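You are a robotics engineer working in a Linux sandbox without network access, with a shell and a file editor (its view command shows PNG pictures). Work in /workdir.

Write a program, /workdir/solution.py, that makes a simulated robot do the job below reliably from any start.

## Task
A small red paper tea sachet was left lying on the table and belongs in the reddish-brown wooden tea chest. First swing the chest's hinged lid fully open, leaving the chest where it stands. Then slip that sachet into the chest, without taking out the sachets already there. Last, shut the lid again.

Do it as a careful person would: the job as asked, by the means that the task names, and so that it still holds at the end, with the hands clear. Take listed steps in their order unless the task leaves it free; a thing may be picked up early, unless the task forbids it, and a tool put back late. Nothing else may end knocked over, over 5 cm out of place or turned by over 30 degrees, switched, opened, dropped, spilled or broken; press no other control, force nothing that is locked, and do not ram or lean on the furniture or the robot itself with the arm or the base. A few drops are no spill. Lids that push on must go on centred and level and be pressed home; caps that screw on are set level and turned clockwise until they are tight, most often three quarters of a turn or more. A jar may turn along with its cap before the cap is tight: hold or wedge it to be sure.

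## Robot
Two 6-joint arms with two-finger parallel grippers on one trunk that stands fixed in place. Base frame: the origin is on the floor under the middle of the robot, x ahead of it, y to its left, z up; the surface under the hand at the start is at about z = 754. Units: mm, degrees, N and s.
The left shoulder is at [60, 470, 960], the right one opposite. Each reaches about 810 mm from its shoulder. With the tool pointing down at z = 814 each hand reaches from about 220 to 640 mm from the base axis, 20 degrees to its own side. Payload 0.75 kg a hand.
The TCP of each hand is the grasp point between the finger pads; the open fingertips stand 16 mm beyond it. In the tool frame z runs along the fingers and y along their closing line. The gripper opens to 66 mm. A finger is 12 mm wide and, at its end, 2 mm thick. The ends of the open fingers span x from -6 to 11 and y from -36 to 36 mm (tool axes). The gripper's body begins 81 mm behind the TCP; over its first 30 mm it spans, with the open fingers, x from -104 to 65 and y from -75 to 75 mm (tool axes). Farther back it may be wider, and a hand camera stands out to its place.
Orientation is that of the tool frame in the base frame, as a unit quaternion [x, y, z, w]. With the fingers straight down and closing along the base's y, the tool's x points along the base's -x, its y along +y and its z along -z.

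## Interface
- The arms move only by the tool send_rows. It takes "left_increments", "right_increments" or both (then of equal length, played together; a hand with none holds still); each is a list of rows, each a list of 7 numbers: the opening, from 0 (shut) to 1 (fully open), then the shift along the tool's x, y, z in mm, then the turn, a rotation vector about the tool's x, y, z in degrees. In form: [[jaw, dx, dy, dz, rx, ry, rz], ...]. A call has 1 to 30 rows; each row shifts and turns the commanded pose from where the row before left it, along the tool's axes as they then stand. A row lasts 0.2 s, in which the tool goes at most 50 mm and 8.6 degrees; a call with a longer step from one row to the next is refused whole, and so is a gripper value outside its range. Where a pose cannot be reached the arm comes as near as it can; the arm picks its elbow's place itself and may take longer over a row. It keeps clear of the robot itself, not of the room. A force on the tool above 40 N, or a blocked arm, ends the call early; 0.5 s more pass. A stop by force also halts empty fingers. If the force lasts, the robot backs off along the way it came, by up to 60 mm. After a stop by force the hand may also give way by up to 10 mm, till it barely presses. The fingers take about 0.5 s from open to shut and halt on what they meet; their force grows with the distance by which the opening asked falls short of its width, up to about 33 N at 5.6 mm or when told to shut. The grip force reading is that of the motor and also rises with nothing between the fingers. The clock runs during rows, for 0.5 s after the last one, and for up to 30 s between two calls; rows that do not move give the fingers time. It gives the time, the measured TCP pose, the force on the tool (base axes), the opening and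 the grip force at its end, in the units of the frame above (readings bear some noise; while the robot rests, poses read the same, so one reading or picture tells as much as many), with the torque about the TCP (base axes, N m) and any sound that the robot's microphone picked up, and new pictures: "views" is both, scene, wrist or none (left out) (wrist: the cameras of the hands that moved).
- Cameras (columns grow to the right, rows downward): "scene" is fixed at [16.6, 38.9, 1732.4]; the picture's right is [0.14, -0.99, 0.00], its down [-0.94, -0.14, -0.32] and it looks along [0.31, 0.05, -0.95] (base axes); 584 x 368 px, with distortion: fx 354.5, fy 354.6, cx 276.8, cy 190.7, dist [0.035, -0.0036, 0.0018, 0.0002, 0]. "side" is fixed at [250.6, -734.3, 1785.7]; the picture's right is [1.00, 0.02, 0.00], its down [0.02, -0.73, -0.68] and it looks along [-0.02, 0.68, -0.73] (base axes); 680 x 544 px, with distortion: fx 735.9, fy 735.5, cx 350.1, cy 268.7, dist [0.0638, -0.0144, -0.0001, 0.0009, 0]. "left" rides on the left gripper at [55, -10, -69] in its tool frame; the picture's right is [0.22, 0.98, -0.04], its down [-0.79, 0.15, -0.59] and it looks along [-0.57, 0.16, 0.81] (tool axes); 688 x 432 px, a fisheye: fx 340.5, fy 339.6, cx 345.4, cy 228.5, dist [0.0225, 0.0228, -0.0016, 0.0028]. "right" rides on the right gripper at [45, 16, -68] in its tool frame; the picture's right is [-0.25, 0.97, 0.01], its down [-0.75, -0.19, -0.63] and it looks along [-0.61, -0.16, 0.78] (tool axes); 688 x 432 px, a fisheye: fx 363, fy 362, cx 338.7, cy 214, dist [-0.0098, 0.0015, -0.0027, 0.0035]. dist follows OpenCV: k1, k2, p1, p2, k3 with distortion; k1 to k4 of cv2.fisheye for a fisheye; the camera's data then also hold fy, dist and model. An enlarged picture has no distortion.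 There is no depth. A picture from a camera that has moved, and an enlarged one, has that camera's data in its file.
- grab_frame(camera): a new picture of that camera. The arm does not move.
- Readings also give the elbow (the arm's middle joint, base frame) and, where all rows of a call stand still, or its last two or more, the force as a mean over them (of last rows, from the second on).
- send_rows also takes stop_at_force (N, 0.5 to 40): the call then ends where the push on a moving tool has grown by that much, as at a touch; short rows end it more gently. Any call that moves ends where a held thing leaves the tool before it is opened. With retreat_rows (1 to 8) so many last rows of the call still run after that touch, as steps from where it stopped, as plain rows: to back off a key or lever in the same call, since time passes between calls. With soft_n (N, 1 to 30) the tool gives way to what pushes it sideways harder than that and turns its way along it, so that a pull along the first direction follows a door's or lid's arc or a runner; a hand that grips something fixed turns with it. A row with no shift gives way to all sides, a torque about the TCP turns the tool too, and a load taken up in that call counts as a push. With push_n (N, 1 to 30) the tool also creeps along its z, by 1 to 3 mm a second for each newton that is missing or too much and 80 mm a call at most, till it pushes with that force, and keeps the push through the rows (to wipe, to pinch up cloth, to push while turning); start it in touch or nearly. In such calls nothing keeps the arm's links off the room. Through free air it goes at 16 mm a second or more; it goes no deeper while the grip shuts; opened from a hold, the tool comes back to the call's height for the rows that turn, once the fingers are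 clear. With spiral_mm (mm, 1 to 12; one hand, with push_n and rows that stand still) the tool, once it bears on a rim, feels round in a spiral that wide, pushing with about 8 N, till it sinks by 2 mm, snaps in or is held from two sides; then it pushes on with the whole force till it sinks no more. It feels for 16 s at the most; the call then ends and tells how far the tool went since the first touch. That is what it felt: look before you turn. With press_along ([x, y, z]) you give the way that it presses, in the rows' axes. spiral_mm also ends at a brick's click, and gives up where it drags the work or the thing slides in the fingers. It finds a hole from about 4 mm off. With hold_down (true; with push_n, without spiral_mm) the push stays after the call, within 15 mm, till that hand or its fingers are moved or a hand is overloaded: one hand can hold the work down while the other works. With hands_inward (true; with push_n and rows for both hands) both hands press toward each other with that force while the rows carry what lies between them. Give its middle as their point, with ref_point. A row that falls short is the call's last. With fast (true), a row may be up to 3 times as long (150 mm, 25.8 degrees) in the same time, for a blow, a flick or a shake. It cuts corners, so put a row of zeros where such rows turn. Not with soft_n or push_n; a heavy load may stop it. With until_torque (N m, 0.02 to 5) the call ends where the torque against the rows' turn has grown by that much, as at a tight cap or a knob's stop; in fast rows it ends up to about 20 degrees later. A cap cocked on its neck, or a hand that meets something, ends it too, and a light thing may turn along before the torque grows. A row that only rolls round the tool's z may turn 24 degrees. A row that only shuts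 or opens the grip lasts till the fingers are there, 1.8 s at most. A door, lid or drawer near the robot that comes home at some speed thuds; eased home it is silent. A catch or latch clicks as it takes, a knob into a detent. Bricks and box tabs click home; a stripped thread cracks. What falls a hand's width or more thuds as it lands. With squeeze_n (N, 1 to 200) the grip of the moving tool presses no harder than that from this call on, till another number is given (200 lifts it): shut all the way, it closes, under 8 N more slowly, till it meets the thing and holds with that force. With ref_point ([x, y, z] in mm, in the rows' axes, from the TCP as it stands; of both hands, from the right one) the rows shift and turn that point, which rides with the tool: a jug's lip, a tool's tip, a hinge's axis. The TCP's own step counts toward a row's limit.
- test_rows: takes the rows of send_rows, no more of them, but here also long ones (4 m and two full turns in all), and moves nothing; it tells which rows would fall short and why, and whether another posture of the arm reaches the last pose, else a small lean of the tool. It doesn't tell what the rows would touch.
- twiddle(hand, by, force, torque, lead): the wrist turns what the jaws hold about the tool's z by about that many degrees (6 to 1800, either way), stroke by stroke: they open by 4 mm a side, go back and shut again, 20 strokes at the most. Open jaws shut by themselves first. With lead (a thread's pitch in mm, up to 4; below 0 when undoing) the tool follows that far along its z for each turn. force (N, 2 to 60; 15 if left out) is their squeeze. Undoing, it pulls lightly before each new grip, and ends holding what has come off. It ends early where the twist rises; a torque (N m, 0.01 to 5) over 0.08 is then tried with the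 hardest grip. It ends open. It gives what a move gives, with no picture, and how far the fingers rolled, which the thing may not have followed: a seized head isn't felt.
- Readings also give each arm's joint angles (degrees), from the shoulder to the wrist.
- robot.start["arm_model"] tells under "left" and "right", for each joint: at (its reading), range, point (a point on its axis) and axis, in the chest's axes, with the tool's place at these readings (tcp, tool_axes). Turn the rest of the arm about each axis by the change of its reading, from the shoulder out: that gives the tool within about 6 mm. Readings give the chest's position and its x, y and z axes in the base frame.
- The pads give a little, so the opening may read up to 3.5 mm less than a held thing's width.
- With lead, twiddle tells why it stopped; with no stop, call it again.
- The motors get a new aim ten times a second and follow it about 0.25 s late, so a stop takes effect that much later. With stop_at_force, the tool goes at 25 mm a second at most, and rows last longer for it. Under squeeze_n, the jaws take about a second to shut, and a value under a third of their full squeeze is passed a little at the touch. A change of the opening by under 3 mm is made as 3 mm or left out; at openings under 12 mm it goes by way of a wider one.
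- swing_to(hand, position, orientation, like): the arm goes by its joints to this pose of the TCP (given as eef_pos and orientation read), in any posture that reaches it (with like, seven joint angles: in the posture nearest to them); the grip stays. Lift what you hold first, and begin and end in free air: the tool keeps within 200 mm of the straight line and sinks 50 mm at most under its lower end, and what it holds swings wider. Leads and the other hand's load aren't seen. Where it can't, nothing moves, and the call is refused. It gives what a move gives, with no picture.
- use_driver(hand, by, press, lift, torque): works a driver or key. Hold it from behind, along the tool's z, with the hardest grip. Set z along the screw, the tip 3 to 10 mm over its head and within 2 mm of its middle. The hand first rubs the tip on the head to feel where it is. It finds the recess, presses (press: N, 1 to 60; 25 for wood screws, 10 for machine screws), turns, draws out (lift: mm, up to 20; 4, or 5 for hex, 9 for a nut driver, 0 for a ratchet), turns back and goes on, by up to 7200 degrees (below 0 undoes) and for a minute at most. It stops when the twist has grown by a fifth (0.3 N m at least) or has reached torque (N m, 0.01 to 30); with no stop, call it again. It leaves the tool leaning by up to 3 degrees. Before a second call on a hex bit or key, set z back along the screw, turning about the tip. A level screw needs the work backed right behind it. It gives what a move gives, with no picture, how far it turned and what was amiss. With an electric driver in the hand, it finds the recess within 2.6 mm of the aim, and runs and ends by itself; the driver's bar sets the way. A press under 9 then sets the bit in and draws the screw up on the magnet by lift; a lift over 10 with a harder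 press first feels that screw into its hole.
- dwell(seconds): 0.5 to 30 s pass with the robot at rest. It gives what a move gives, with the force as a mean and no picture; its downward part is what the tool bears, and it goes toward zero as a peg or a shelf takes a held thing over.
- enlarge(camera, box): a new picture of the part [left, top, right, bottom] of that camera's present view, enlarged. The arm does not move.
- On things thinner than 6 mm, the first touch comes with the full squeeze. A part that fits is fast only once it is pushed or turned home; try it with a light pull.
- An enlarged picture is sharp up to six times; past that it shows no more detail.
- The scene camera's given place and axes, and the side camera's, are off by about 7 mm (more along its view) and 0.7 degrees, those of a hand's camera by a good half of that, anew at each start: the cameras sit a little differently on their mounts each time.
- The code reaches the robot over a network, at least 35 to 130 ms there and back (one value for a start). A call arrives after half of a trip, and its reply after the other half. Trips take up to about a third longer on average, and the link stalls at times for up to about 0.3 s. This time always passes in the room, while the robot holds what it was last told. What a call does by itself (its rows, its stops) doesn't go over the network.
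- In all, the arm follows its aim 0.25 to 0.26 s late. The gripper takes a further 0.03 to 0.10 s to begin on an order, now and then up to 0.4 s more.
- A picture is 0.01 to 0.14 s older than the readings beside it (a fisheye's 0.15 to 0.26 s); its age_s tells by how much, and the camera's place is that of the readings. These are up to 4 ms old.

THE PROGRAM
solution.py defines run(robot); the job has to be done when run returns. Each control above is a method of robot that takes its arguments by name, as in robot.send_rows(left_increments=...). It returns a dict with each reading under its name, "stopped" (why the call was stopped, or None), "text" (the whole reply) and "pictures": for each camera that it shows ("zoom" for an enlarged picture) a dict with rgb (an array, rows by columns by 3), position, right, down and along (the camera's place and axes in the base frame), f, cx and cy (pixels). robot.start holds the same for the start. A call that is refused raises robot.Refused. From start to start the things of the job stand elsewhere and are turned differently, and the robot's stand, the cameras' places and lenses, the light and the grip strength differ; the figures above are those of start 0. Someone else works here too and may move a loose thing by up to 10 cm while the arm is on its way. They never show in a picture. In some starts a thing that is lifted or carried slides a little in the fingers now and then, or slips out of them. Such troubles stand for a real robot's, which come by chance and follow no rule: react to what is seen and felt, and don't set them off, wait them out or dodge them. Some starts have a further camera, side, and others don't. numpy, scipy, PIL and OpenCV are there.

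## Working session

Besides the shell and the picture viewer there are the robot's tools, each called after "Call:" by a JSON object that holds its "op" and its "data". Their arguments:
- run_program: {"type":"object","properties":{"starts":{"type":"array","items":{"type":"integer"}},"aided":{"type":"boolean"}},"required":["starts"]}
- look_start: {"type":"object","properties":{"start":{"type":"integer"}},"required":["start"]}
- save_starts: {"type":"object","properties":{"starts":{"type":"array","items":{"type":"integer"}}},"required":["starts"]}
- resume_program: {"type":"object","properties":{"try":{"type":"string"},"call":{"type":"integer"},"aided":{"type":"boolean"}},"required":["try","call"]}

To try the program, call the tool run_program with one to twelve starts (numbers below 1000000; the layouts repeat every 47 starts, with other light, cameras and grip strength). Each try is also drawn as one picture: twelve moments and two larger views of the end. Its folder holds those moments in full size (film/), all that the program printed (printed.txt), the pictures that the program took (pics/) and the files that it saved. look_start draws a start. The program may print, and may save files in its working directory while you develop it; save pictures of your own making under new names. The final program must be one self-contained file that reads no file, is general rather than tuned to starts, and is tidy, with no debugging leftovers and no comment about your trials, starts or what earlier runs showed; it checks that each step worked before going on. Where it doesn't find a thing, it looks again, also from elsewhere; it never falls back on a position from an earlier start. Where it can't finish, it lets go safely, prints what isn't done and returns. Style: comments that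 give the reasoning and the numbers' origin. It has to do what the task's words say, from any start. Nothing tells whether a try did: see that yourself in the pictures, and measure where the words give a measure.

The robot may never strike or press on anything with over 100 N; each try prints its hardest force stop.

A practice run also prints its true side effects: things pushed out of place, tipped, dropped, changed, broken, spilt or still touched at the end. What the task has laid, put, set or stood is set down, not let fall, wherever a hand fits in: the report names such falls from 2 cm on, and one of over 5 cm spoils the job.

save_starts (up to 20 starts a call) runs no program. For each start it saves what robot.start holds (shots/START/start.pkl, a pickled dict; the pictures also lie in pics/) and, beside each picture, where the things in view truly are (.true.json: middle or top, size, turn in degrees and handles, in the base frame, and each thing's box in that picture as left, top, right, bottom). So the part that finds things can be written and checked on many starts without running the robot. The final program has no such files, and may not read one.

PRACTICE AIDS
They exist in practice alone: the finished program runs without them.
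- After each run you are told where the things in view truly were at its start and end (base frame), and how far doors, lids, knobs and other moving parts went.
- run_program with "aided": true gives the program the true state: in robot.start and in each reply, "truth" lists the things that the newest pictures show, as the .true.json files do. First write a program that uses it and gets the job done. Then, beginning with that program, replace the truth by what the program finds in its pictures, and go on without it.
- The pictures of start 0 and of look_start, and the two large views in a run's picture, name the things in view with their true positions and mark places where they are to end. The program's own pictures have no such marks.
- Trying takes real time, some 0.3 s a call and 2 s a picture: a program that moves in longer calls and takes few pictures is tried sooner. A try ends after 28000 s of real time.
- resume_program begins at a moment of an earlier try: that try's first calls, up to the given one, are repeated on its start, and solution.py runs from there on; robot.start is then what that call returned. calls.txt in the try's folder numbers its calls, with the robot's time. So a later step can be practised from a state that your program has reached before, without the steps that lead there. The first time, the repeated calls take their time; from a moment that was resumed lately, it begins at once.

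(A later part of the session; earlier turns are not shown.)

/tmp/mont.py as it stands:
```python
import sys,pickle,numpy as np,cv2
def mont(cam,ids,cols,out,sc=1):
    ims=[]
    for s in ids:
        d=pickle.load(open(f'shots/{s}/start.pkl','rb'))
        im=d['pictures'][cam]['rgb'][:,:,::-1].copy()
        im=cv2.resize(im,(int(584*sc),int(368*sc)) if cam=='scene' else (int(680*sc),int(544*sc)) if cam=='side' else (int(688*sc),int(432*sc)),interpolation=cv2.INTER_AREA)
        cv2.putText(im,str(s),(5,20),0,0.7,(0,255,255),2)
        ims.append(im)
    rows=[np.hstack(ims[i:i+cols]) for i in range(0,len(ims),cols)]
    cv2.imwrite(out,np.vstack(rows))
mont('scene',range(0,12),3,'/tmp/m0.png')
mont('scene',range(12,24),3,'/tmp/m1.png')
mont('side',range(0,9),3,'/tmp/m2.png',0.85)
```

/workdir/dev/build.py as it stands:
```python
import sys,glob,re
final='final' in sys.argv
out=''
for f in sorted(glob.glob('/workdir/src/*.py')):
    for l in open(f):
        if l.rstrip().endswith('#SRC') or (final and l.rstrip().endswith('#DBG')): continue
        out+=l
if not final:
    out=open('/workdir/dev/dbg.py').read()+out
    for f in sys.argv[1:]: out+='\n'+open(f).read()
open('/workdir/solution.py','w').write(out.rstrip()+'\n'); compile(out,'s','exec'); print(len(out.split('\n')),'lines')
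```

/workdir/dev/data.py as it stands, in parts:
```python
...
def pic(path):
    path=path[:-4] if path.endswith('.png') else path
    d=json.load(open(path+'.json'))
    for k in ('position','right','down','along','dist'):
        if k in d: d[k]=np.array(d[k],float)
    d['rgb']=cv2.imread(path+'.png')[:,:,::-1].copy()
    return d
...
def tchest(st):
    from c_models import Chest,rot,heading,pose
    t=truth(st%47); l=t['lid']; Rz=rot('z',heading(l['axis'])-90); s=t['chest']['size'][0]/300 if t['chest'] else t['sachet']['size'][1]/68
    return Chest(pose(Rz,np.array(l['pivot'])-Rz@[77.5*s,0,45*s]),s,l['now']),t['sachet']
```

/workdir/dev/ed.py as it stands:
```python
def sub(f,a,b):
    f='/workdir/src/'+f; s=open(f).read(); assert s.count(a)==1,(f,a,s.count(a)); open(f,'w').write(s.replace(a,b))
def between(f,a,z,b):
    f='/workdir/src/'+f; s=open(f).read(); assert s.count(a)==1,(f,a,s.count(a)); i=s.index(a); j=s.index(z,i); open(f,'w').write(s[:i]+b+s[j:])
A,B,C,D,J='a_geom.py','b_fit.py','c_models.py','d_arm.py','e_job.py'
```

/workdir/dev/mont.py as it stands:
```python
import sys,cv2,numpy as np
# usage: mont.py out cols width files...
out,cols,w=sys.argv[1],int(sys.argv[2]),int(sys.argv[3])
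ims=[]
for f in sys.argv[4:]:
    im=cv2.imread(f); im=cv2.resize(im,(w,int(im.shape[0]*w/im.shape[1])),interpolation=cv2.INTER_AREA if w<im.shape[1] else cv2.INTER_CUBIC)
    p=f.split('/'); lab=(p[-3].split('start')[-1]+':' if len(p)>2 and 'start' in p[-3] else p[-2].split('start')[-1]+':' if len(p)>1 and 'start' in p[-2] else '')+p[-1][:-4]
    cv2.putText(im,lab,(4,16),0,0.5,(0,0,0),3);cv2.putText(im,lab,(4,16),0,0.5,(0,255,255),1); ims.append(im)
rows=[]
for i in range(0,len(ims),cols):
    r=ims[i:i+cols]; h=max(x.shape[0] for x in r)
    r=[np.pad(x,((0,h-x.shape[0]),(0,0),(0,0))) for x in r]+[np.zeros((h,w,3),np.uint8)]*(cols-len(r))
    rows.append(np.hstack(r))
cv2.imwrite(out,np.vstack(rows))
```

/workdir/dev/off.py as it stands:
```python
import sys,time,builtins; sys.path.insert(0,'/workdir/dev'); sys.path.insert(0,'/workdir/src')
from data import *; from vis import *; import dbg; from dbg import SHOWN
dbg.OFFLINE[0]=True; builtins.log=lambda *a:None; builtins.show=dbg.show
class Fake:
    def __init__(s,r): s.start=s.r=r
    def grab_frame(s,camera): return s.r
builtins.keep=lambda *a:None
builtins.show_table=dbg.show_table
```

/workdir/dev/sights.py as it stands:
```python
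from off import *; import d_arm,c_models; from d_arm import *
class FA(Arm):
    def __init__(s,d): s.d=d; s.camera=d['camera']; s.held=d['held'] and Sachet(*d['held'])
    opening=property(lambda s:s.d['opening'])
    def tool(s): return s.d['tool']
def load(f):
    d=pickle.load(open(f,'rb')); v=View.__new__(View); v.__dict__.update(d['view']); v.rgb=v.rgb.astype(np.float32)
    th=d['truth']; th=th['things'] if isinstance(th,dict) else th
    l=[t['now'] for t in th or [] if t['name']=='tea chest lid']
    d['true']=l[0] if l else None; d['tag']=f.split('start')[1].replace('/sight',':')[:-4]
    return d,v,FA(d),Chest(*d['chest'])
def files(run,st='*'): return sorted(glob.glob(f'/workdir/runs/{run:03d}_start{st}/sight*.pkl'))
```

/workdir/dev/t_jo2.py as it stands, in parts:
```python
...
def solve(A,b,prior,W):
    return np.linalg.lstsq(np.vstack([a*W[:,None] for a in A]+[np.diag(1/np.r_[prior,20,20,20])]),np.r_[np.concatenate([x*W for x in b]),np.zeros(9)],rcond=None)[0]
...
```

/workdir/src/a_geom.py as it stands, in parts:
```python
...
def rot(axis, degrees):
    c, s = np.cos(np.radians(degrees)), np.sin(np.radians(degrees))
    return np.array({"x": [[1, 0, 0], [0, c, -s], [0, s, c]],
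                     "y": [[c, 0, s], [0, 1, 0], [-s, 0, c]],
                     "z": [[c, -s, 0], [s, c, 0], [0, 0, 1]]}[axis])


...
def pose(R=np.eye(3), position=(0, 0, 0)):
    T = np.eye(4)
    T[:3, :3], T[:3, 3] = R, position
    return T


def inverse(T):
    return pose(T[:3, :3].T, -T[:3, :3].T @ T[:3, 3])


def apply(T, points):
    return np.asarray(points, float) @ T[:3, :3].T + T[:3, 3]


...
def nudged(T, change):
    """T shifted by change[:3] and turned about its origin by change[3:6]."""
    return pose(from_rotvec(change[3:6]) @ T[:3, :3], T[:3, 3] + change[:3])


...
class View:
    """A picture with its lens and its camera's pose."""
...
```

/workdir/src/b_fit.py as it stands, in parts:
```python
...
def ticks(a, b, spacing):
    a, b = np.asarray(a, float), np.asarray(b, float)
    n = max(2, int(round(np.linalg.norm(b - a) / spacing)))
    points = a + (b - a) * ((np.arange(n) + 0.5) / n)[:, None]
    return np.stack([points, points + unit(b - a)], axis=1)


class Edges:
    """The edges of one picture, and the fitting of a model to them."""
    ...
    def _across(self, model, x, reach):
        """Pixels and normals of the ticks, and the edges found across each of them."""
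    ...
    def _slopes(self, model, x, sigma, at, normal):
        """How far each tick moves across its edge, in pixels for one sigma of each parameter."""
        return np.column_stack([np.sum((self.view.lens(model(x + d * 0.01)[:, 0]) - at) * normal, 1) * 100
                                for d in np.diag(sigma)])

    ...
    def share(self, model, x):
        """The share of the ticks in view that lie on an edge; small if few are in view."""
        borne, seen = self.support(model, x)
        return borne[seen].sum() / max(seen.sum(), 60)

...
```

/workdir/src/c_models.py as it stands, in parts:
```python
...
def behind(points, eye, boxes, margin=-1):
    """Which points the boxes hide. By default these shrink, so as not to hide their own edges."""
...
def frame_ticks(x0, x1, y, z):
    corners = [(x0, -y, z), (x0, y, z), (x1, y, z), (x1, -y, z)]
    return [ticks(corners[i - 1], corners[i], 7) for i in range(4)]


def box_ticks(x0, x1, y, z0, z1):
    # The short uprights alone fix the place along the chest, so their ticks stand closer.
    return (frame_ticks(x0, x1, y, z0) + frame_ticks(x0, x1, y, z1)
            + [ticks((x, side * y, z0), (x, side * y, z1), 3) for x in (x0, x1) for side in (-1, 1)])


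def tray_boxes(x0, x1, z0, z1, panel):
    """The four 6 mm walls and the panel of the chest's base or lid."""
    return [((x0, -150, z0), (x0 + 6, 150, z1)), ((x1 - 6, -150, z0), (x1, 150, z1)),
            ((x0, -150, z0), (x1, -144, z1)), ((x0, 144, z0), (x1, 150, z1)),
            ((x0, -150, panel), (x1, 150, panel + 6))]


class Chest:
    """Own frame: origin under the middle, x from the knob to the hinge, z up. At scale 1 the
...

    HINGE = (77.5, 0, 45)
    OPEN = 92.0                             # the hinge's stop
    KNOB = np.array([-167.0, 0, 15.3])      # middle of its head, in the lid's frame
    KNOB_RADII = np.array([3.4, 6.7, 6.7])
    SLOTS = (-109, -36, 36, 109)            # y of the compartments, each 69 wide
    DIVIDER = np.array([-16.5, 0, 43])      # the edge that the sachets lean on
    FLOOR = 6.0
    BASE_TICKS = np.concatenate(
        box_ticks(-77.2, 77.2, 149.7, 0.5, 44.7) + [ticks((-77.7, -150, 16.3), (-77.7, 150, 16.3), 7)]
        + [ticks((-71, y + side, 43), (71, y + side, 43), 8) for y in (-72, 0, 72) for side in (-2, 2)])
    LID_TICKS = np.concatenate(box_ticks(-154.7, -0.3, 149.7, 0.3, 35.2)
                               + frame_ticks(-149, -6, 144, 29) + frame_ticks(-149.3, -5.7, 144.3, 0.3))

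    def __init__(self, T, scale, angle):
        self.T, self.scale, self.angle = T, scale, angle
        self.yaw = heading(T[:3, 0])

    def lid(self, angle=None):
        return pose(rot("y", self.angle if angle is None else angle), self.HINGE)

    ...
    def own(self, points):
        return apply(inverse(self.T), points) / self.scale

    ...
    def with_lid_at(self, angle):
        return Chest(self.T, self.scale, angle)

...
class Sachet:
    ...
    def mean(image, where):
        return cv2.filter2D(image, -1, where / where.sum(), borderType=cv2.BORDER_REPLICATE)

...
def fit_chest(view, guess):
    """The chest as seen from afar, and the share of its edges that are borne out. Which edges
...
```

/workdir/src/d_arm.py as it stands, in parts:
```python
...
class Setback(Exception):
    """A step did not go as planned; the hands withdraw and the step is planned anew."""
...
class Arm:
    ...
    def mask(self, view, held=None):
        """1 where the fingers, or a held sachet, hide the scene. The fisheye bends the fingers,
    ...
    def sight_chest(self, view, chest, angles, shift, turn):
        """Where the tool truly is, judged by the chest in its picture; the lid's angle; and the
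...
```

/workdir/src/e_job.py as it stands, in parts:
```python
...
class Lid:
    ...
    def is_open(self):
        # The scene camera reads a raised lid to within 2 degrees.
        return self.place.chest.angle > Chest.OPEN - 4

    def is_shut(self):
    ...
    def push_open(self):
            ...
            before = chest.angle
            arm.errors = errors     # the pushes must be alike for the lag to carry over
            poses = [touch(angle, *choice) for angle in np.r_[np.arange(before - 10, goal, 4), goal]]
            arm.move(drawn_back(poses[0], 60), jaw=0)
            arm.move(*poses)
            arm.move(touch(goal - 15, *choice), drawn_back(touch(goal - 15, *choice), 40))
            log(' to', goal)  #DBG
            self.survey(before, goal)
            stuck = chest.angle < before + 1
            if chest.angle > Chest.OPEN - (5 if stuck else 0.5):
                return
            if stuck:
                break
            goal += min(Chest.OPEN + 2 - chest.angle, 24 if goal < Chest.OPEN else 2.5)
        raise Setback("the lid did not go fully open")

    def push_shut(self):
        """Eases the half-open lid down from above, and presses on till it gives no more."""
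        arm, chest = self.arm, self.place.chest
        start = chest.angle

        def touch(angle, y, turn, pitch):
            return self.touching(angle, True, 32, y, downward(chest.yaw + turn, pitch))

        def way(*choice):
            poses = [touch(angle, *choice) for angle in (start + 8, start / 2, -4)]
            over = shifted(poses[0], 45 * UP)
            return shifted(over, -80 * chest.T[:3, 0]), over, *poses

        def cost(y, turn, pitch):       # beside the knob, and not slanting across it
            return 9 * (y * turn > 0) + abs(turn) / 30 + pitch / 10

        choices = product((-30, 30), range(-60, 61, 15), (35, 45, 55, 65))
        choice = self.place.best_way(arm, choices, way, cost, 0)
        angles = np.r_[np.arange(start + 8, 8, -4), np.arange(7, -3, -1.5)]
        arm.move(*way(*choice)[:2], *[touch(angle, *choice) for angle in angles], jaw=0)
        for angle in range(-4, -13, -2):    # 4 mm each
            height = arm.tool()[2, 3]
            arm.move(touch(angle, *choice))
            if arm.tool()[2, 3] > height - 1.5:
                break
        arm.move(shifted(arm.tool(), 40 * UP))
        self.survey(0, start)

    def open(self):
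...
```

View /tmp/m.png

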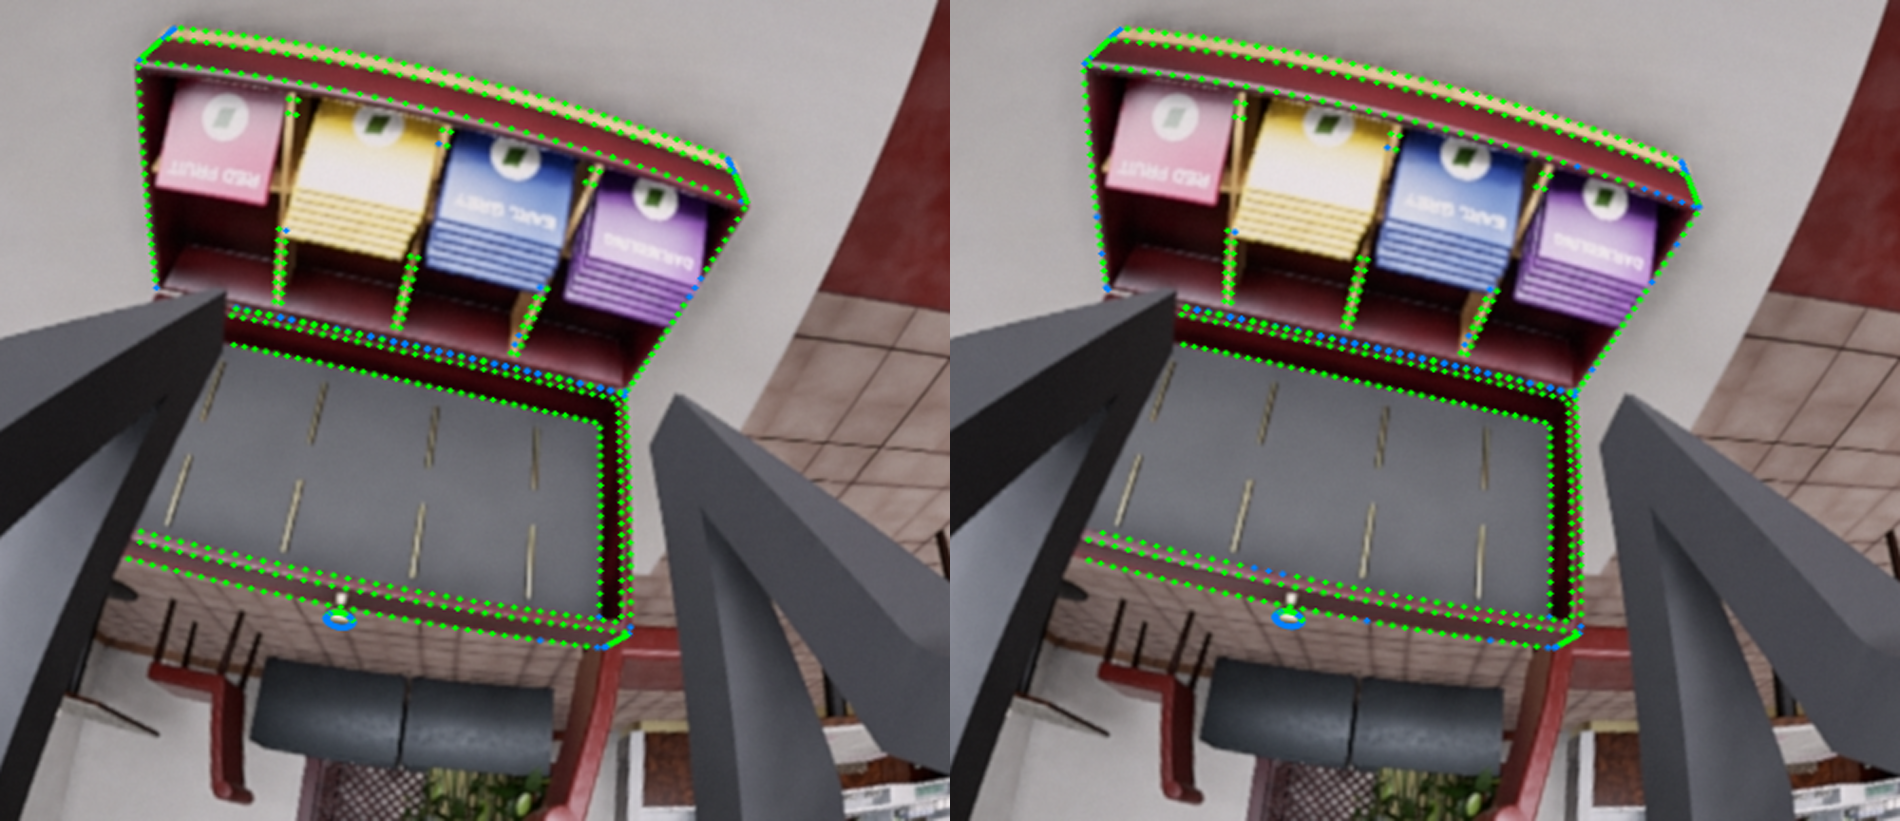

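```bash
cd /workdir; cat src/b_fit.py; sed -n 1,140p src/a_geom.py
```

```text
from a_geom import *  #SRC
# -------------------------------------------------------------- edge fitting
# Everything is located by laying a wire model over a picture. A model is a function
# from its parameters to "ticks" in the camera's frame: an array N x 2 x 3 that holds
# points on the edges, each with a second point 1 mm further along its edge.

def ticks(a, b, spacing):
    a, b = np.asarray(a, float), np.asarray(b, float)
    n = max(2, int(round(np.linalg.norm(b - a) / spacing)))
    points = a + (b - a) * ((np.arange(n) + 0.5) / n)[:, None]
    return np.stack([points, points + unit(b - a)], axis=1)


class Edges:
    """The edges of one picture, and the fitting of a model to them."""

    def __init__(self, view, image=None, faint=2.0):
        """Without an image, all colour edges count. With one (a single channel), only those
        that have the higher value to the right of the tick. faint: half-weight gradient."""
        self.view, self.faint, self.signed = view, faint, image is not None
        if image is None:
            image = 100 * np.log(view.rgb + 30)     # edges in shade then count like lit ones
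        image = cv2.GaussianBlur(image.astype(np.float32), (0, 0), 1.0)
        self.gx, self.gy = (cv2.Sobel(image, cv2.CV_32F, *d, scale=1 / 8) for d in ((1, 0), (0, 1)))
        self.hidden = np.zeros(view.rgb.shape[:2], np.float32)

    def _across(self, model, x, reach):
        """Pixels and normals of the ticks, and the edges found across each of them."""
        ends = self.view.lens(model(x))
        at, along = ends[:, 0], unit(ends[:, 1] - ends[:, 0])
        normal = along[:, ::-1] * [-1, 1]
        steps = np.arange(-reach - 1, reach + 2)
        pixels = at[:, None] + steps[:, None] * normal[:, None]
        gx, gy = (np.atleast_3d(sample(g, pixels)) for g in (self.gx, self.gy))
        nx, ny = normal[:, :1, None], normal[:, 1:, None]
        rise = gx * nx + gy * ny
        rise = rise[..., 0] if self.signed else np.linalg.norm(rise, axis=2)
        askew = np.linalg.norm(gy * nx - gx * ny, axis=2)[:, 1:-1]
        before, here, after = rise[:, :-2], rise[:, 1:-1], rise[:, 2:]
        seen = (self.view.shows(pixels) & (sample(self.hidden, pixels) == 0))[:, 1:-1]
        strength = np.maximum(here - 2 * askew, 0) * ((here > before) & (here >= after) & seen)
        place = steps[1:-1] + np.clip((after - before) / (2 * (2 * here - before - after) + 1e-6), -1, 1)
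        return at, normal, place, strength ** 2 / (strength ** 2 + self.faint ** 2), seen[:, reach]

    def _slopes(self, model, x, sigma, at, normal):
        """How far each tick moves across its edge, in pixels for one sigma of each parameter."""
        return np.column_stack([np.sum((self.view.lens(model(x + d * 0.01)[:, 0]) - at) * normal, 1) * 100
                                for d in np.diag(sigma)])

    def support(self, model, x, within=1.5):
        """For each tick, how well an edge bears it out (0 to 1), and whether it is in view."""
        _, _, place, weight, seen = self._across(model, x, int(2 * within) + 1)
        return np.max(weight * np.exp(-0.5 * (place / within) ** 2), axis=1), seen

    def share(self, model, x):
        """The share of the ticks in view that lie on an edge; small if few are in view."""
        borne, seen = self.support(model, x)
        return borne[seen].sum() / max(seen.sum(), 60)

    def evidence(self, model, x):
        """Ticks on an edge less ticks off one. Unlike the share, this compares models of
        different size fairly: a shut chest has few edges, and most are also an open one's."""
        borne, seen = self.support(model, x)
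        return np.sum(2 * borne[seen] - 1)

    def refine(self, model, x, mean, sigma, widths=(5, 3, 2, 1.5, 1.2)):
        """Pulls the model onto the edges near it; mean and sigma say what was known before."""
        x = np.array(x, float)
        for width in widths:
            at, normal, place, weight, _ = self._across(model, x, int(3 * width) + 1)
            J = self._slopes(model, x, sigma, at, normal)
            step = np.zeros(len(x))
            for _ in range(5):
                pull = weight * np.exp(-0.5 * ((place - (J @ step)[:, None]) / width) ** 2)
                # 0.15 stands for "no edge here". Neighbouring ticks share their errors,
                # so each counts as a measurement of only 2 px (a weight of 1/4).
                pull /= 4 * (pull.sum(1, keepdims=True) + 0.15)
                step = np.linalg.solve((J.T * pull.sum(1)) @ J + np.eye(len(x)),
                                       J.T @ (pull * place).sum(1) - (x - mean) / sigma)
            x += step * sigma
        return x

    def guesses(self, model, mean, sigma, count, reach=90):
        """Distinct parameter sets near which the model meets many edges. Random draws are
        improved step by step against a table of the edges across each tick."""
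        at, normal, _, weight, _ = self._across(model, mean, reach)
        J = self._slopes(model, mean, sigma, at, normal).astype(np.float32)
        rows = np.arange(len(J)) * (2 * reach + 1) + reach
        stride = np.linalg.cholesky(np.linalg.inv(J.T @ J / len(J) + 25 * np.eye(len(mean))))
        random = np.random.default_rng(0)
        draws = random.normal(size=(6000, len(mean))) * 1.2
        for width, keep in ((8, 1200), (4, 400), (2, 200)):
            table = cv2.GaussianBlur(weight.astype(np.float32), (6 * width + 1, 1), width)
            table = np.minimum(table * width * 2.5, 1)
            # Cluttered parts of the picture have edges everywhere and so prove less.
            table = (table - 0.5 * cv2.blur(table, (41, 1))).ravel()

            def worth(d):
                moved = np.clip(np.rint(d.astype(np.float32) @ J.T), -reach, reach).astype(int)
                return table[moved + rows].sum(1) - (d ** 2).sum(1)

            draws = draws[np.argsort(-worth(draws))[:keep]]
            value = worth(draws)
            for _ in range(12):
                trial = draws + random.normal(size=draws.shape) @ stride.T * width * 0.45
                trial_value = worth(trial)
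                better = trial_value > value
                draws[better], value[better] = trial[better], trial_value[better]
        chosen = []
        for d in draws[np.argsort(-value)]:
            if len(chosen) < count and all(np.sqrt(np.mean((J @ (d - c)) ** 2)) > 4 for c in chosen):
                chosen.append(d)
        return [mean + d * sigma for d in chosen]

    def fit(self, model, mean, sigma, tries=8):
        """The best parameters, and their share."""
        mean, sigma = np.asarray(mean, float), np.asarray(sigma, float)
        starts = [mean] + (self.guesses(model, mean, sigma, tries) if tries else [])
        best = max((self.refine(model, x, mean, sigma) for x in starts),
                   key=lambda x: self.support(model, x)[0].sum() - np.sum(((x - mean) / sigma) ** 2))
        return best, self.share(model, best)


"""Opens the tea chest, stands the stray red sachet in a free compartment, and shuts the lid.

Chest and sachet are found by fitting wire models to the edges in a fixed camera's picture. The
arms' readings are off by more than the knob is wide, so before each contact the same models are
fitted in the hand camera's picture, which tells where the hand really is against the thing.

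1. The lid is lifted halfway by its knob, then pushed to its stop while the other hand holds the
   chest down.
2. The sachet is slid clear if a hand would not fit round it, taken across its width, and let go
   low in the compartment.
3. The lid is pulled halfway down by its knob and eased shut from above.

Each step is checked in new pictures. After a setback (a thing moved, a miss, a slip) the hands
withdraw, and the step is planned anew from what is then seen.
"""

from collections import Counter
from contextlib import contextmanager, suppress
from functools import lru_cache
from itertools import product

import cv2
import numpy as np
from scipy.spatial import cKDTree
from scipy.spatial.transform import Rotation

# ------------------------------------------------------------------ geometry
# Poses are 4 x 4 matrices; lengths are in mm and angles in degrees.

UP = np.array([0.0, 0.0, 1.0])


def unit(v):
    v = np.asarray(v, float)
    return v / (np.linalg.norm(v, axis=-1, keepdims=True) + 1e-12)


def rot(axis, degrees):
    c, s = np.cos(np.radians(degrees)), np.sin(np.radians(degrees))
    return np.array({"x": [[1, 0, 0], [0, c, -s], [0, s, c]],
                     "y": [[c, 0, s], [0, 1, 0], [-s, 0, c]],
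                     "z": [[c, -s, 0], [s, c, 0], [0, 0, 1]]}[axis])


def from_rotvec(degrees):
    return cv2.Rodrigues(np.radians(np.asarray(degrees, float)))[0]


def to_rotvec(R):
    return Rotation.from_matrix(R).as_rotvec(degrees=True)


def pose(R=np.eye(3), position=(0, 0, 0)):
    T = np.eye(4)
    T[:3, :3], T[:3, 3] = R, position
    return T


def inverse(T):
    return pose(T[:3, :3].T, -T[:3, :3].T @ T[:3, 3])


def apply(T, points):
    return np.asarray(points, float) @ T[:3, :3].T + T[:3, 3]


def shifted(T, by):
    return pose(T[:3, :3], T[:3, 3] + by)


def nudged(T, change):
    """T shifted by change[:3] and turned about its origin by change[3:6]."""
    return pose(from_rotvec(change[3:6]) @ T[:3, :3], T[:3, 3] + change[:3])


def nudge(A, B):
    """The change that takes A to B."""
    return np.r_[B[:3, 3] - A[:3, 3], to_rotvec(B[:3, :3] @ A[:3, :3].T)]


def heading(v):
    return np.degrees(np.arctan2(v[1], v[0]))


def wrap(degrees, period=360):
    return (degrees + period / 2) % period - period / 2


def poses_between(A, B, step, turn=6.0):
    """Evenly spaced poses from A (left out) to B."""
    change = nudge(A, B)
    n = max(1, int(np.ceil(max(np.linalg.norm(change[:3]) / step, np.linalg.norm(change[3:]) / turn))))
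    return [nudged(A, change * i / n) for i in range(1, n + 1)]


# ------------------------------------------------------------------ pictures

class View:
    """A picture with its lens and its camera's pose."""

    def __init__(self, picture):
        self.rgb = np.asarray(picture["rgb"], np.float32)
        self.size = np.array(self.rgb.shape[1::-1])
        axes = np.column_stack([picture[k] for k in ("right", "down", "along")])
        self.pose = pose(Rotation.from_matrix(axes).as_matrix(), picture["position"])
        self.f = np.array([picture["f"], picture.get("fy", picture["f"])])
        self.centre = np.array([picture["cx"], picture["cy"]])
        self.fisheye = picture.get("model") == "fisheye"
        self.dist = np.r_[picture.get("dist", []), np.zeros(5)][:5]

    def lens(self, points):
        """Pixels of points given in the camera's frame."""
        xy, z, k = points[..., :2], points[..., 2:], self.dist
        if self.fisheye:
            t = np.arctan2(np.linalg.norm(xy, axis=-1, keepdims=True), z)
            t2 = np.minimum(t * t, 2.0)     # the polynomial only holds within the picture
            xy = unit(xy) * t * (1 + t2 * (k[0] + t2 * (k[1] + t2 * (k[2] + t2 * k[3]))))
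        else:
            xy = xy / np.maximum(z, 1.0)
            if k.any():
                x, y = xy[..., :1], xy[..., 1:]
                r2 = np.minimum(x * x + y * y, 2.0)
                xy = (xy * (1 + r2 * (k[0] + r2 * (k[1] + r2 * k[4])) + 2 * (k[2] * y + k[3] * x))
                      + r2 * k[[3, 2]])
        return xy * self.f + self.centre

    def project(self, points):
        """Pixels of points given in the base frame."""
        return self.lens(apply(inverse(self.pose), points))

    def shows(self, pixels, margin=2):
        return np.all((pixels >= margin) & (pixels <= self.size - 1 - margin), axis=-1)


def sample(image, pixels):
    """The image's values at pixels (rows x columns x 2), interpolated."""
    return cv2.remap(image, pixels.astype(np.float32), None, cv2.INTER_LINEAR,
                     borderMode=cv2.BORDER_REPLICATE)
```

```bash
cd /workdir/dev; cat > calib.py <<'EOF'
from sights import *
import os
names='bx0 bx1 by bz0 bz1 sz sx dy dt dz lx0 lx1 ly lz0 lz1 cx0 cx1 cy cz ix0 ix1 iy hx hz kx kz'.split()
P0=np.array([-77.2,77.2,149.7,.5,44.7,16.3,-77.7,72,2,43,-154.7,-.3,149.7,.3,35.2,-149,-6,144,29,-149.3,-5.7,144.3,77.5,45,0,0])
def tk(p):
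    g=dict(zip(names,p)); G=type('G',(),g)
    b=np.concatenate(box_ticks(G.bx0,G.bx1,G.by,G.bz0,G.bz1)+[ticks((G.sx,-150,G.sz),(G.sx,150,G.sz),7)]+[ticks((-71,y+s,G.dz),(71,y+s,G.dz),8) for y in (-G.dy,0,G.dy) for s in (-G.dt,G.dt)])
    l=np.concatenate(box_ticks(G.lx0,G.lx1,G.ly,G.lz0,G.lz1)+frame_ticks(G.cx0,G.cx1,G.cy,G.cz)+frame_ticks(G.ix0,G.ix1,G.iy,G.lz0))
    return b,l
b0,l0=tk(P0); dB=np.array([(tk(P0+e*1e-4)[0]-b0)*1e4 for e in np.eye(len(P0))]); dL=np.array([(tk(P0+e*1e-4)[1]-l0)*1e4 for e in np.eye(len(P0))])
def prep(f):
    d,v,a,c=load(f)
    if d['true'] is None: return
    T,an,sh=a.sight_chest(v,c,[min(d['true'],92)],d['shift'],d['turn'])
    if sh<.62: return
    return f,T
if not os.path.exists('/tmp/cal.pkl'):
    R=[prep(f) for r in (33,34,39,41,32) for f in files(r)]
    pickle.dump([r for r in R if r],open('/tmp/cal.pkl','wb'))
R=pickle.load(open('/tmp/cal.pkl','rb'))
class Pic:
    def __init__(s,f,T):
        d,v,a,c=load(f); s.d=d; s.T=T; s.cam=a.camera; s.c=c=c.with_lid_at(d['true']); s.e=Edges(v); s.e.hidden=a.mask(v,a.held); s.x=np.r_[np.zeros(6),d['true']]
        eye=c.own((T@a.camera)[:3,3]); to_lid=inverse(c.lid())
        solid=tray_boxes(-77.5,77.5,0,45,0)+[((-55,-141,6),(-8,141,62))]
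        if c.angle<3: solid=[((-77.5,-150,0),(77.5,150,80))]
        seen=lambda P:~(behind(P,eye,solid)|behind(apply(to_lid,P),apply(to_lid,eye),tray_boxes(-155,0,0,36,30)))
        s.mb=seen(b0[:,0]); s.ml=seen(apply(c.lid(),l0[:,0])); s.dB=dB[:,s.mb]; s.dL=dL[:,s.ml]
    def model(s,x):
        p=x[7:]; b=b0[s.mb]+np.tensordot(p,s.dB,1); l=l0[s.ml]+np.tensordot(p,s.dL,1)
        pts=np.concatenate([b,apply(pose(rot('y',x[6]),(77.5+p[22],0,45+p[23])),l)])
        return apply(inverse(nudged(s.T,x)@s.cam)@s.c.T,pts*s.c.scale)
    def refine(s,p,free=False):
        sg=np.r_[20,20,20,5,5,5,4 if free else .001]
        x=s.e.refine(lambda x:s.model(np.r_[x,p]),s.x,np.r_[np.zeros(6),s.d['true']],sg,(2,1.5,1.2,1.2))
        if not free: s.x=x
        return x
    def normal(s,p):
        x=np.r_[s.x,p]; sg=np.r_[20,20,20,5,5,5,.001,np.ones(len(p))]
        at,n,place,w,_=s.e._across(s.model,x,5); J=s.e._slopes(s.model,x,sg,at,n)
        pull=w*np.exp(-.5*(place/1.3)**2); pull/=4*(pull.sum(1,keepdims=True)+.15)
        H=(J.T*pull.sum(1))@J; g=J.T@(pull*place).sum(1); A=np.linalg.inv(H[:7,:7]+np.eye(7))
        return H[7:,7:]-H[7:,:7]@A@H[:7,7:], g[7:]-H[7:,:7]@A@g[:7]
def kind(d): return '%s %s %s'%(d['where'],'held' if d['held'] else '',[0,45,75,92][int(np.digitize(d['true'],(25,60,85)))])
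def sweep(p,learn=True):
    H=0;g=0;K={}
    for f,T in R:
        q=Pic(f,T); q.refine(p)
        if learn: h,gg=q.normal(p); H=H+h; g=g+gg
        x=q.refine(p,True); K.setdefault(kind(q.d),[]).append((x[6]-q.d['true'],q.e.share(q.model,np.r_[q.x,p])))
    for k in sorted(K): a=np.array(K[k]); print('   %-24s n %3d bias %5.2f sd %4.2f share %.3f'%(k,len(a),a[:,0].mean(),a[:,0].std(),a[:,1].mean()),flush=True)
    return H,g
if __name__=='__main__':
    p=np.zeros(len(P0))
    for it in range(4):
        H,g=sweep(p); lam=len(R)*.15
        p=p+np.linalg.solve(H+lam*np.eye(len(p)),g-lam*p)
        print(it,*['%s %.1f'%x for x in zip(names,P0+p)],flush=True)
    sweep(p,False); np.save('/tmp/p.npy',p)
EOF
timeout 570 python3 calib.py
```

```text
   hold_chest  45           n  49 bias  0.04 sd 0.82 share 0.712
   hold_chest  92           n  57 bias  0.39 sd 1.17 share 0.716
   put_in held 92           n  63 bias -0.68 sd 1.53 share 0.765
   survey  0                n  59 bias -0.12 sd 0.32 share 0.862
   survey  45               n  56 bias  0.31 sd 0.66 share 0.794
   survey  75               n  28 bias  0.73 sd 0.46 share 0.784
   survey  92               n  60 bias  2.21 sd 0.44 share 0.771
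   turn_by_knob  0          n  56 bias  0.01 sd 0.25 share 0.804
   turn_by_knob  92         n  61 bias  0.37 sd 0.47 share 0.841
0 bx0 -77.2 bx1 77.6 by 149.1 bz0 0.5 bz1 44.9 sz 16.4 sx -78.1 dy 71.9 dt 2.0 dz 42.8 lx0 -154.9 lx1 -0.6 ly 149.4 lz0 0.5 lz1 35.3 cx0 -149.5 cx1 -6.4 cy 144.1 cz 28.6 ix0 -149.5 ix1 -6.2 iy 143.9 hx 77.5 hz 44.9 kx 0.0 kz 0.0
   hold_chest  45           n  49 bias -0.07 sd 0.76 share 0.722
   hold_chest  92           n  57 bias  0.21 sd 0.87 share 0.737
   put_in held 92           n  63 bias -0.59 sd 1.29 share 0.784
   survey  0                n  59 bias -0.21 sd 0.24 share 0.874
   survey  45               n  56 bias -0.23 sd 0.45 share 0.811
   survey  75               n  28 bias  0.15 sd 0.18 share 0.813
   survey  92               n  60 bias  0.67 sd 0.50 share 0.802
   turn_by_knob  0          n  56 bias -0.03 sd 0.30 share 0.807
   turn_by_knob  92         n  61 bias  0.40 sd 0.48 share 0.856
1 bx0 -77.2 bx1 77.9 by 148.8 bz0 0.5 bz1 45.1 sz 16.5 sx -78.3 dy 71.9 dt 2.0 dz 42.6 lx0 -154.9 lx1 -0.8 ly 149.3 lz0 0.6 lz1 35.3 cx0 -149.6 cx1 -6.5 cy 144.1 cz 28.6 ix0 -149.5 ix1 -6.4 iy 143.8 hx 77.5 hz 44.8 kx 0.0 kz 0.0
   hold_chest  45           n  49 bias -0.06 sd 0.72 share 0.726
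   hold_chest  92           n  57 bias  0.06 sd 0.74 share 0.743
   put_in held 92           n  63 bias -0.73 sd 1.19 share 0.790
   survey  0                n  59 bias -0.24 sd 0.25 share 0.873
   survey  45               n  56 bias -0.36 sd 0.38 share 0.815
   survey  75               n  28 bias  0.08 sd 0.20 share 0.819
   survey  92               n  60 bias  0.42 sd 0.39 share 0.810
   turn_by_knob  0          n  56 bias -0.04 sd 0.29 share 0.807
   turn_by_knob  92         n  61 bias  0.43 sd 0.55 share 0.857
2 bx0 -77.3 bx1 78.0 by 148.8 bz0 0.5 bz1 45.2 sz 16.6 sx -78.4 dy 71.9 dt 2.0 dz 42.4 lx0 -154.8 lx1 -0.8 ly 149.3 lz0 0.6 lz1 35.3 cx0 -149.6 cx1 -6.5 cy 144.1 cz 28.5 ix0 -149.5 ix1 -6.5 iy 143.8 hx 77.5 hz 44.8 kx 0.0 kz 0.0
   hold_chest  45           n  49 bias -0.06 sd 0.63 share 0.730
   hold_chest  92           n  57 bias  0.04 sd 0.66 share 0.747
   put_in held 92           n  63 bias -0.75 sd 1.23 share 0.793
   survey  0                n  59 bias -0.27 sd 0.25 share 0.870
   survey  45               n  56 bias -0.37 sd 0.40 share 0.815
   survey  75               n  28 bias  0.09 sd 0.20 share 0.820
   survey  92               n  60 bias  0.38 sd 0.36 share 0.814
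   turn_by_knob  0          n  56 bias -0.04 sd 0.28 share 0.807
   turn_by_knob  92         n  61 bias  0.45 sd 0.55 share 0.856
3 bx0 -77.3 bx1 78.0 by 148.7 bz0 0.5 bz1 45.3 sz 16.7 sx -78.4 dy 72.0 dt 2.0 dz 42.2 lx0 -154.8 lx1 -0.8 ly 149.3 lz0 0.6 lz1 35.3 cx0 -149.6 cx1 -6.5 cy 144.1 cz 28.5 ix0 -149.5 ix1 -6.5 iy 143.8 hx 77.5 hz 44.8 kx 0.0 kz 0.0
   hold_chest  45           n  49 bias -0.07 sd 0.58 share 0.732
   hold_chest  92           n  57 bias  0.02 sd 0.61 share 0.748
   put_in held 92           n  63 bias -0.77 sd 1.31 share 0.794
   survey  0                n  59 bias -0.27 sd 0.25 share 0.868
   survey  45               n  56 bias -0.37 sd 0.41 share 0.815
   survey  75               n  28 bias  0.10 sd 0.21 share 0.820
   survey  92               n  60 bias  0.37 sd 0.36 share 0.815
   turn_by_knob  0          n  56 bias -0.04 sd 0.28 share 0.807
   turn_by_knob  92         n  61 bias  0.44 sd 0.55 share 0.855
```

```bash
cd /workdir/dev; ls; cat data.py; for f in t_*.py; do grep -l "fit_chest\|find_chest" $f; done
```

```text
base.py
build.py
calib.py
chest2.py
data.py
dbg.py
e_job_holder.py
e_job_v2.py
ed.py
fing.py
inj1.py
knobs.py
knobs2.py
knobs3.py
lg
mont.py
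off.py
pushes.py
putin.py
sights.py
sm
t_27.py
t_40.py
t_h.py
t_h1.py
t_h2.py
t_h3.py
t_h4.py
t_h5.py
t_hand.py
t_jo.py
t_jo2.py
t_look.py
t_map.py
t_mc.py
t_open.py
t_plan.py
t_reach.py
t_reach2.py
t_roles.py
t_s1.py
t_s10.py
t_s2.py
t_s3.py
t_s4.py
t_s5.py
t_s6.py
t_s7.py
t_s8.py
t_s9.py
t_scene.py
t_scene_old.py
t_sh.py
t_tab.py
vis.py
x_pick.py
x_roll.py
import json,pickle,glob,numpy as np,cv2
def start(s): return pickle.load(open(f'/workdir/shots/{s}/start.pkl','rb'))
def truth(s):
    th={}
    for ss in {s,s%47,s%47+47}:
      for f in glob.glob(f'/workdir/shots/{ss}/pics/*.true.json'):
        for t in json.load(open(f))['things']:
            th[(t['name'],tuple(t.get('centre',t.get('top',[]))))]=t
    th=list(th.values())
    lid=[t for t in th if t['name']=='tea chest lid'][0]
    ch=([t for t in th if t['name']=='tea chest']+[None])[0]
    sa=[t for t in th if t['name']=='tea sachet' and t['tilt']==0][0]
    return dict(lid=lid,chest=ch,sachet=sa,all=th)
def pic(path):
    path=path[:-4] if path.endswith('.png') else path
    d=json.load(open(path+'.json'))
    for k in ('position','right','down','along','dist'):
        if k in d: d[k]=np.array(d[k],float)
    d['rgb']=cv2.imread(path+'.png')[:,:,::-1].copy()
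    return d
def run(n,s): return pickle.load(open(f'/workdir/runs/{n:03d}_start{s}/data.pkl','rb'))
S8=[0,2,4,5,7,8,9,11,12,16,27,34]
def sheet(ims,cols,w,out='/tmp/m.png',labels=None):
    o=[]
    for i,im in enumerate(ims):
        im=cv2.resize(np.ascontiguousarray(im[:,:,::-1]),(w,int(im.shape[0]*w/im.shape[1])),interpolation=cv2.INTER_AREA if w<im.shape[1] else cv2.INTER_CUBIC)
        if labels is not None: cv2.putText(im,str(labels[i]),(4,16),0,0.5,(0,0,0),3);cv2.putText(im,str(labels[i]),(4,16),0,0.5,(0,255,255),1)
        o.append(im)
    rows=[]
    for i in range(0,len(o),cols):
        r=o[i:i+cols]; h=max(x.shape[0] for x in r)
        rows.append(np.hstack([np.pad(x,((0,h-x.shape[0]),(0,0),(0,0))) for x in r]+[np.zeros((h,w,3),np.uint8)]*(cols-len(r))))
    cv2.imwrite(out,np.vstack(rows))
def wrist(r): return [(k,v) for k,v in r['pictures'].items() if k in('left','right')][0]
def tchest(st):
    from c_models import Chest,rot,heading,pose
    t=truth(st%47); l=t['lid']; Rz=rot('z',heading(l['axis'])-90); s=t['chest']['size'][0]/300 if t['chest'] else t['sachet']['size'][1]/68
    return Chest(pose(Rz,np.array(l['pivot'])-Rz@[77.5*s,0,45*s]),s,l['now']),t['sachet']
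t_hand.py
t_scene.py
t_scene_old.py
t_sh.py
```

```bash
cd /workdir/dev; cat > t_zoom.py <<'EOF'
# scene zooms with the lid open, old vs new ticks
from off import *; import c_models; from c_models import *
import os,re
OLD=Chest.BASE_TICKS,Chest.LID_TICKS
NEW=(np.concatenate(box_ticks(-77.2, 77.5, 148.8, 0.5, 45) + [ticks((-78.2, -150, 16.5), (-78.2, 150, 16.5), 7)]
        + [ticks((-71, y + side, 42.6), (71, y + side, 42.6), 8) for y in (-72, 0, 72) for side in (-2, 2)]),
     np.concatenate(box_ticks(-154.8, -0.7, 149.3, 0.5, 35.3) + frame_ticks(-149.5, -6.5, 144, 28.6) + frame_ticks(-149.5, -6.5, 144, 0.5)))
out=[]
for d in sorted(glob.glob('/workdir/runs/040_start*')+glob.glob('/workdir/runs/035_start*')):
    st=int(d.split('start')[1]); tc,_=tchest(st)
    fs=sorted(glob.glob(d+'/pics/*.png')); first=[f for f in fs if 'zoom' in f][0]
    i=[k for k,f in enumerate(fs) if f.endswith('right.png') and '000' not in f][0]; op=[f for f in fs[i:] if 'zoom' in f][0]
    row=[]
    for B,L in (OLD,NEW):
        Chest.BASE_TICKS,Chest.LID_TICKS=B,L
        g=Chest(pose(tc.T[:3,:3],np.r_[tc.T[:2,3],750]),1.0,0)
        c,s=fit_chest(View(pic(first)),g); c2,s2=fit_chest(View(pic(op)),c)
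        row+=[s,c.angle-tc.angle,100*(c.scale-tc.scale),s2,c2.angle,100*(c2.scale-tc.scale)]
    out.append(row); print(st,*['%6.2f'%x for x in row],flush=True)
print('    ',*['%6.2f'%x for x in np.mean(out,0)]);print('    ',*['%6.2f'%x for x in np.std(out,0)])
EOF
timeout 570 python3 t_zoom.py
```

```text
1001   0.73   2.50  -1.16   0.85  90.63  -0.67   0.72   3.27  -1.04   0.87  90.49  -0.45
1002   0.78  -4.93   0.04   0.80  91.38   0.02   0.74  -1.11  -0.35   0.77  91.16   0.30
1003   0.73  -7.09  -0.14   0.84  92.04  -1.26   0.72  -6.63  -0.09   0.84  92.24  -0.91
1004   0.83   1.77  -0.40   0.84  92.88  -0.02   0.81   1.68  -0.17   0.85  91.23   0.34
1005   0.74   1.22   2.53   0.82  90.42   2.79   0.73  -4.27   3.33   0.85  90.00   3.09
1006   0.78   1.57   0.97   0.83  92.02   0.92   0.76   5.04   1.04   0.81  92.06   1.14
1007   0.74   6.58  -2.64   0.89  91.55  -1.31   0.75   7.94  -2.71   0.88  91.53  -1.09
1008   0.64   2.62  -0.27   0.84  91.21   0.12   0.65   2.63  -0.05   0.85  91.11   0.38
1009   0.80  -4.63  -1.83   0.85  87.78  -1.34   0.77  -1.71  -1.99   0.86  88.17  -1.10
1010   0.85   1.38  -1.65   0.86  91.76  -1.33   0.85   0.53  -1.28   0.89  91.12  -1.12
1011   0.79   1.67  -0.77   0.84  92.55  -0.49   0.80   0.00  -0.07   0.86  91.61  -0.22
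1012   0.71  11.54  -2.89   0.85  91.48  -0.89   0.72  11.58  -2.69   0.85  91.44  -0.66
1013   0.79   3.18   1.68   0.78  92.58   2.03   0.81   3.19   1.83   0.76  92.82   1.01
1014   0.79  -1.26  -1.17   0.86  92.68  -1.33   0.78  -1.51  -0.92   0.87  92.03  -1.04
1015   0.00 -11.60   1.33   0.80  91.61   0.90   0.00 -11.60   1.33   0.84  91.09   1.11
1016   0.84   0.00   1.66   0.86  91.89   1.48   0.84   0.00   1.94   0.90  90.47   1.82
1017   0.66   5.95  -1.55   0.81  87.58  -0.78   0.67   5.78  -1.34   0.79  87.39  -0.61
1018   0.76  -1.98  -0.84   0.76  92.65  -2.60   0.82   5.52  -1.46   0.78  94.20  -4.18
1019   0.80   1.06   0.34   0.81  92.15   0.63   0.78   1.33   0.54   0.83  91.86   0.72
1020   0.83  -7.10  -0.03   0.89  92.30   0.14   0.82  -7.04   0.09   0.87  92.35   0.31
1021   0.79   0.20  -0.72   0.74  91.65  -0.57   0.78   2.98  -0.64   0.76  90.96  -0.06
1022   0.80   1.06   0.57   0.81  91.96   0.82   0.79   1.02   0.75   0.80  91.51   0.97
1023   0.71   2.72  -1.00   0.80  91.89  -0.40   0.70   2.76  -0.80   0.79  91.79   0.04
1024   0.82   0.00  -0.21   0.78  91.88   0.03   0.84   0.00  -0.29   0.76  91.89   0.32
       0.74   0.27  -0.34   0.83  91.52  -0.13   0.74   0.89  -0.21   0.83  91.27   0.00
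       0.16   4.75   1.32   0.04   1.30   1.20   0.16   4.87   1.42   0.04   1.34   1.33
```

```bash
cd /workdir; python3 - <<'EOF'
import sys; sys.path.insert(0,'dev')
from ed import *
between(C,'''    BASE_TICKS = np.concatenate(''','''    def __init__(self, T, scale, angle):''','''    # The edges are rounded, so they show up to a millimetre off those sizes.
    BASE_TICKS = np.concatenate(
        box_ticks(-77.2, 77.5, 148.8, 0.5, 45) + [ticks((-78.2, -150, 16.5), (-78.2, 150, 16.5), 7)]
        + [ticks((-71, y + side, 42.6), (71, y + side, 42.6), 8) for y in (-72, 0, 72) for side in (-2, 2)])
    LID_TICKS = np.concatenate(box_ticks(-154.8, -0.7, 149.3, 0.5, 35.3)
                               + frame_ticks(-149.5, -6.5, 144, 28.6) + frame_ticks(-149.5, -6.5, 144, 0.5))

''')
sub(J,'''        # The scene camera reads a raised lid to within 2 degrees.
        return self.place.chest.angle > Chest.OPEN - 4
''','''        # The scene camera may be 5 degrees off, so it only confirms that the lid has stayed up.
        return self.place.chest.angle > Chest.OPEN - 12 and (self.surveyed or 0) > Chest.OPEN - 3
''')
between(J,'''            stuck = chest.angle < before + 1
''','''    def push_shut(self):''','''            # A lid that has not moved is at its stop, unless the hand may have fallen short of it.
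            reached = before > start + 1 or goal > before + 12
            if chest.angle > Chest.OPEN - 0.5 or (reached and chest.angle < before + 1):
                break
            if goal < Chest.OPEN:   # the lag grows by some 40 % on the way to the stop
                goal = Chest.OPEN + 1 + 1.4 * np.clip(goal - chest.angle, 0, 10)
            else:
                goal += min(Chest.OPEN + 1.5 - chest.angle, 5)
        if not self.is_open():
            raise Setback("the lid did not go fully open")

''')
EOF
python3 dev/build.py; grep -n "SETBACK\|sight chest\|HELD" runs/041_start1014/log.txt | cut -c1-150; ls runs/040_start1014/pics | grep png | tr '\n' ' '
```

```text
1599 lines
11:  sight chest [-11.3  -3.5   6.8] [1.9 3.4 2.3] angle 10.1 share 0.82
17:  sight chest [-1.3  0.5 -0.2] [-0.1  0.2  0.3] angle 10.03 share 0.86
20:  sight chest [-2.6 -0.6 -2.2] [-0.  -0.6  0.2] angle 9.2 share 0.78
31:  sight chest [4.2 0.2 2.7] [0.2 1.1 0.1] angle 48.68 share 0.78
39:  sight chest [ 5.6 -5.2  7.4] [ 3.6 -1.2  5.9] angle 48.77 share 0.78
43:  sight chest [-0.9 -0.4 -2.2] [ 0.6 -0.6 -0.9] angle 48.22 share 0.65
55:  sight chest [-2.5 -1.3  1.3] [0.1 0.  0.5] angle 74.4 share 0.81
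64:  sight chest [-1.1 -0.   0.8] [ 0.2 -0.   0.3] angle 93.97 share 0.78
96: HELD [17.  -0.5 15.3] [-2.5 -0.3 -0.3  1.  -5.1  1.5] 0.24 0.89 57.2
101: HELD [16.9 -0.7 15.1] [ 0.1 -0.   0.3  0.3 -0.5  0.3] 0.78 0.83 57.2
104:  sight chest [ 4.8  0.7 -3.8] [1.9 0.2 0. ] angle 92.0 share 0.64
107: HELD [17.7 -0.4 15.3] [-0.7  0.   0.5 -0.8 -1.9 -0.5] 0.76 0.86 57.2
110:  sight chest [2.5 1.1 2.6] [-0.6  2.4  0.1] angle 92.0 share 0.83
114: HELD [16.5 -0.9 16. ] [ 0.4 -0.2 -0.6  0.4 -0.8  0.8] 0.61 0.62 57.2
132:  sight chest [5.1 2.5 1. ] [-0.2  0.6 -0.6] angle 94.05 share 0.8
139:  sight chest [1.9 5.1 0.6] [-1.   0.1  0.7] angle 92.0 share 0.72
143:  sight chest [-0.9 -0.9 -1.8] [ 0.5 -0.2 -0.5] angle 92.0 share 0.7
151:  sight chest [-11.6  -3.2  -2.2] [ 0.8 -0.8  1.7] angle 92.0 share 0.77
154:  sight chest [-0.4 -1.4 -1.8] [-0.7 -0.4  0. ] angle 92.0 share 0.76
165:  sight chest [6.5 3.3 4.3] [-0.2  1.  -0.9] angle 44.47 share 0.83
179:  sight chest [-3.6 -0.9 -4.9] [ 0.1 -1.3  0.3] angle -0.5 share 0.84
000_left.png 000_right.png 000_scene.png 000_side.png 006_scene.png 007_zoom.png 012_left.png 015_left.png 019_left.png 029_left.png 034_right.png 037_right.png 047_left.png 055_left.png 063_scene.png 064_zoom.png 065_scene.png 066_zoom.png 067_scene.png 068_zoom.png 073_right.png 076_right.png 085_right.png 089_right.png 094_right.png 097_right.png 101_right.png 112_scene.png 113_zoom.png 114_scene.png 115_zoom.png 119_left.png 124_right.png 127_right.png 133_left.png 137_left.png 146_left.png 157_left.png 161_scene.png 162_zoom.png 
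```

```bash
cd /workdir; P=runs/040_start1014/pics; python3 dev/mont.py /tmp/m.png 2 688 $P/089_right.png $P/094_right.png $(ls runs/041_start1014/fit*chest.jpg | sed -n 9,10p)
```

```text
(no output)
```

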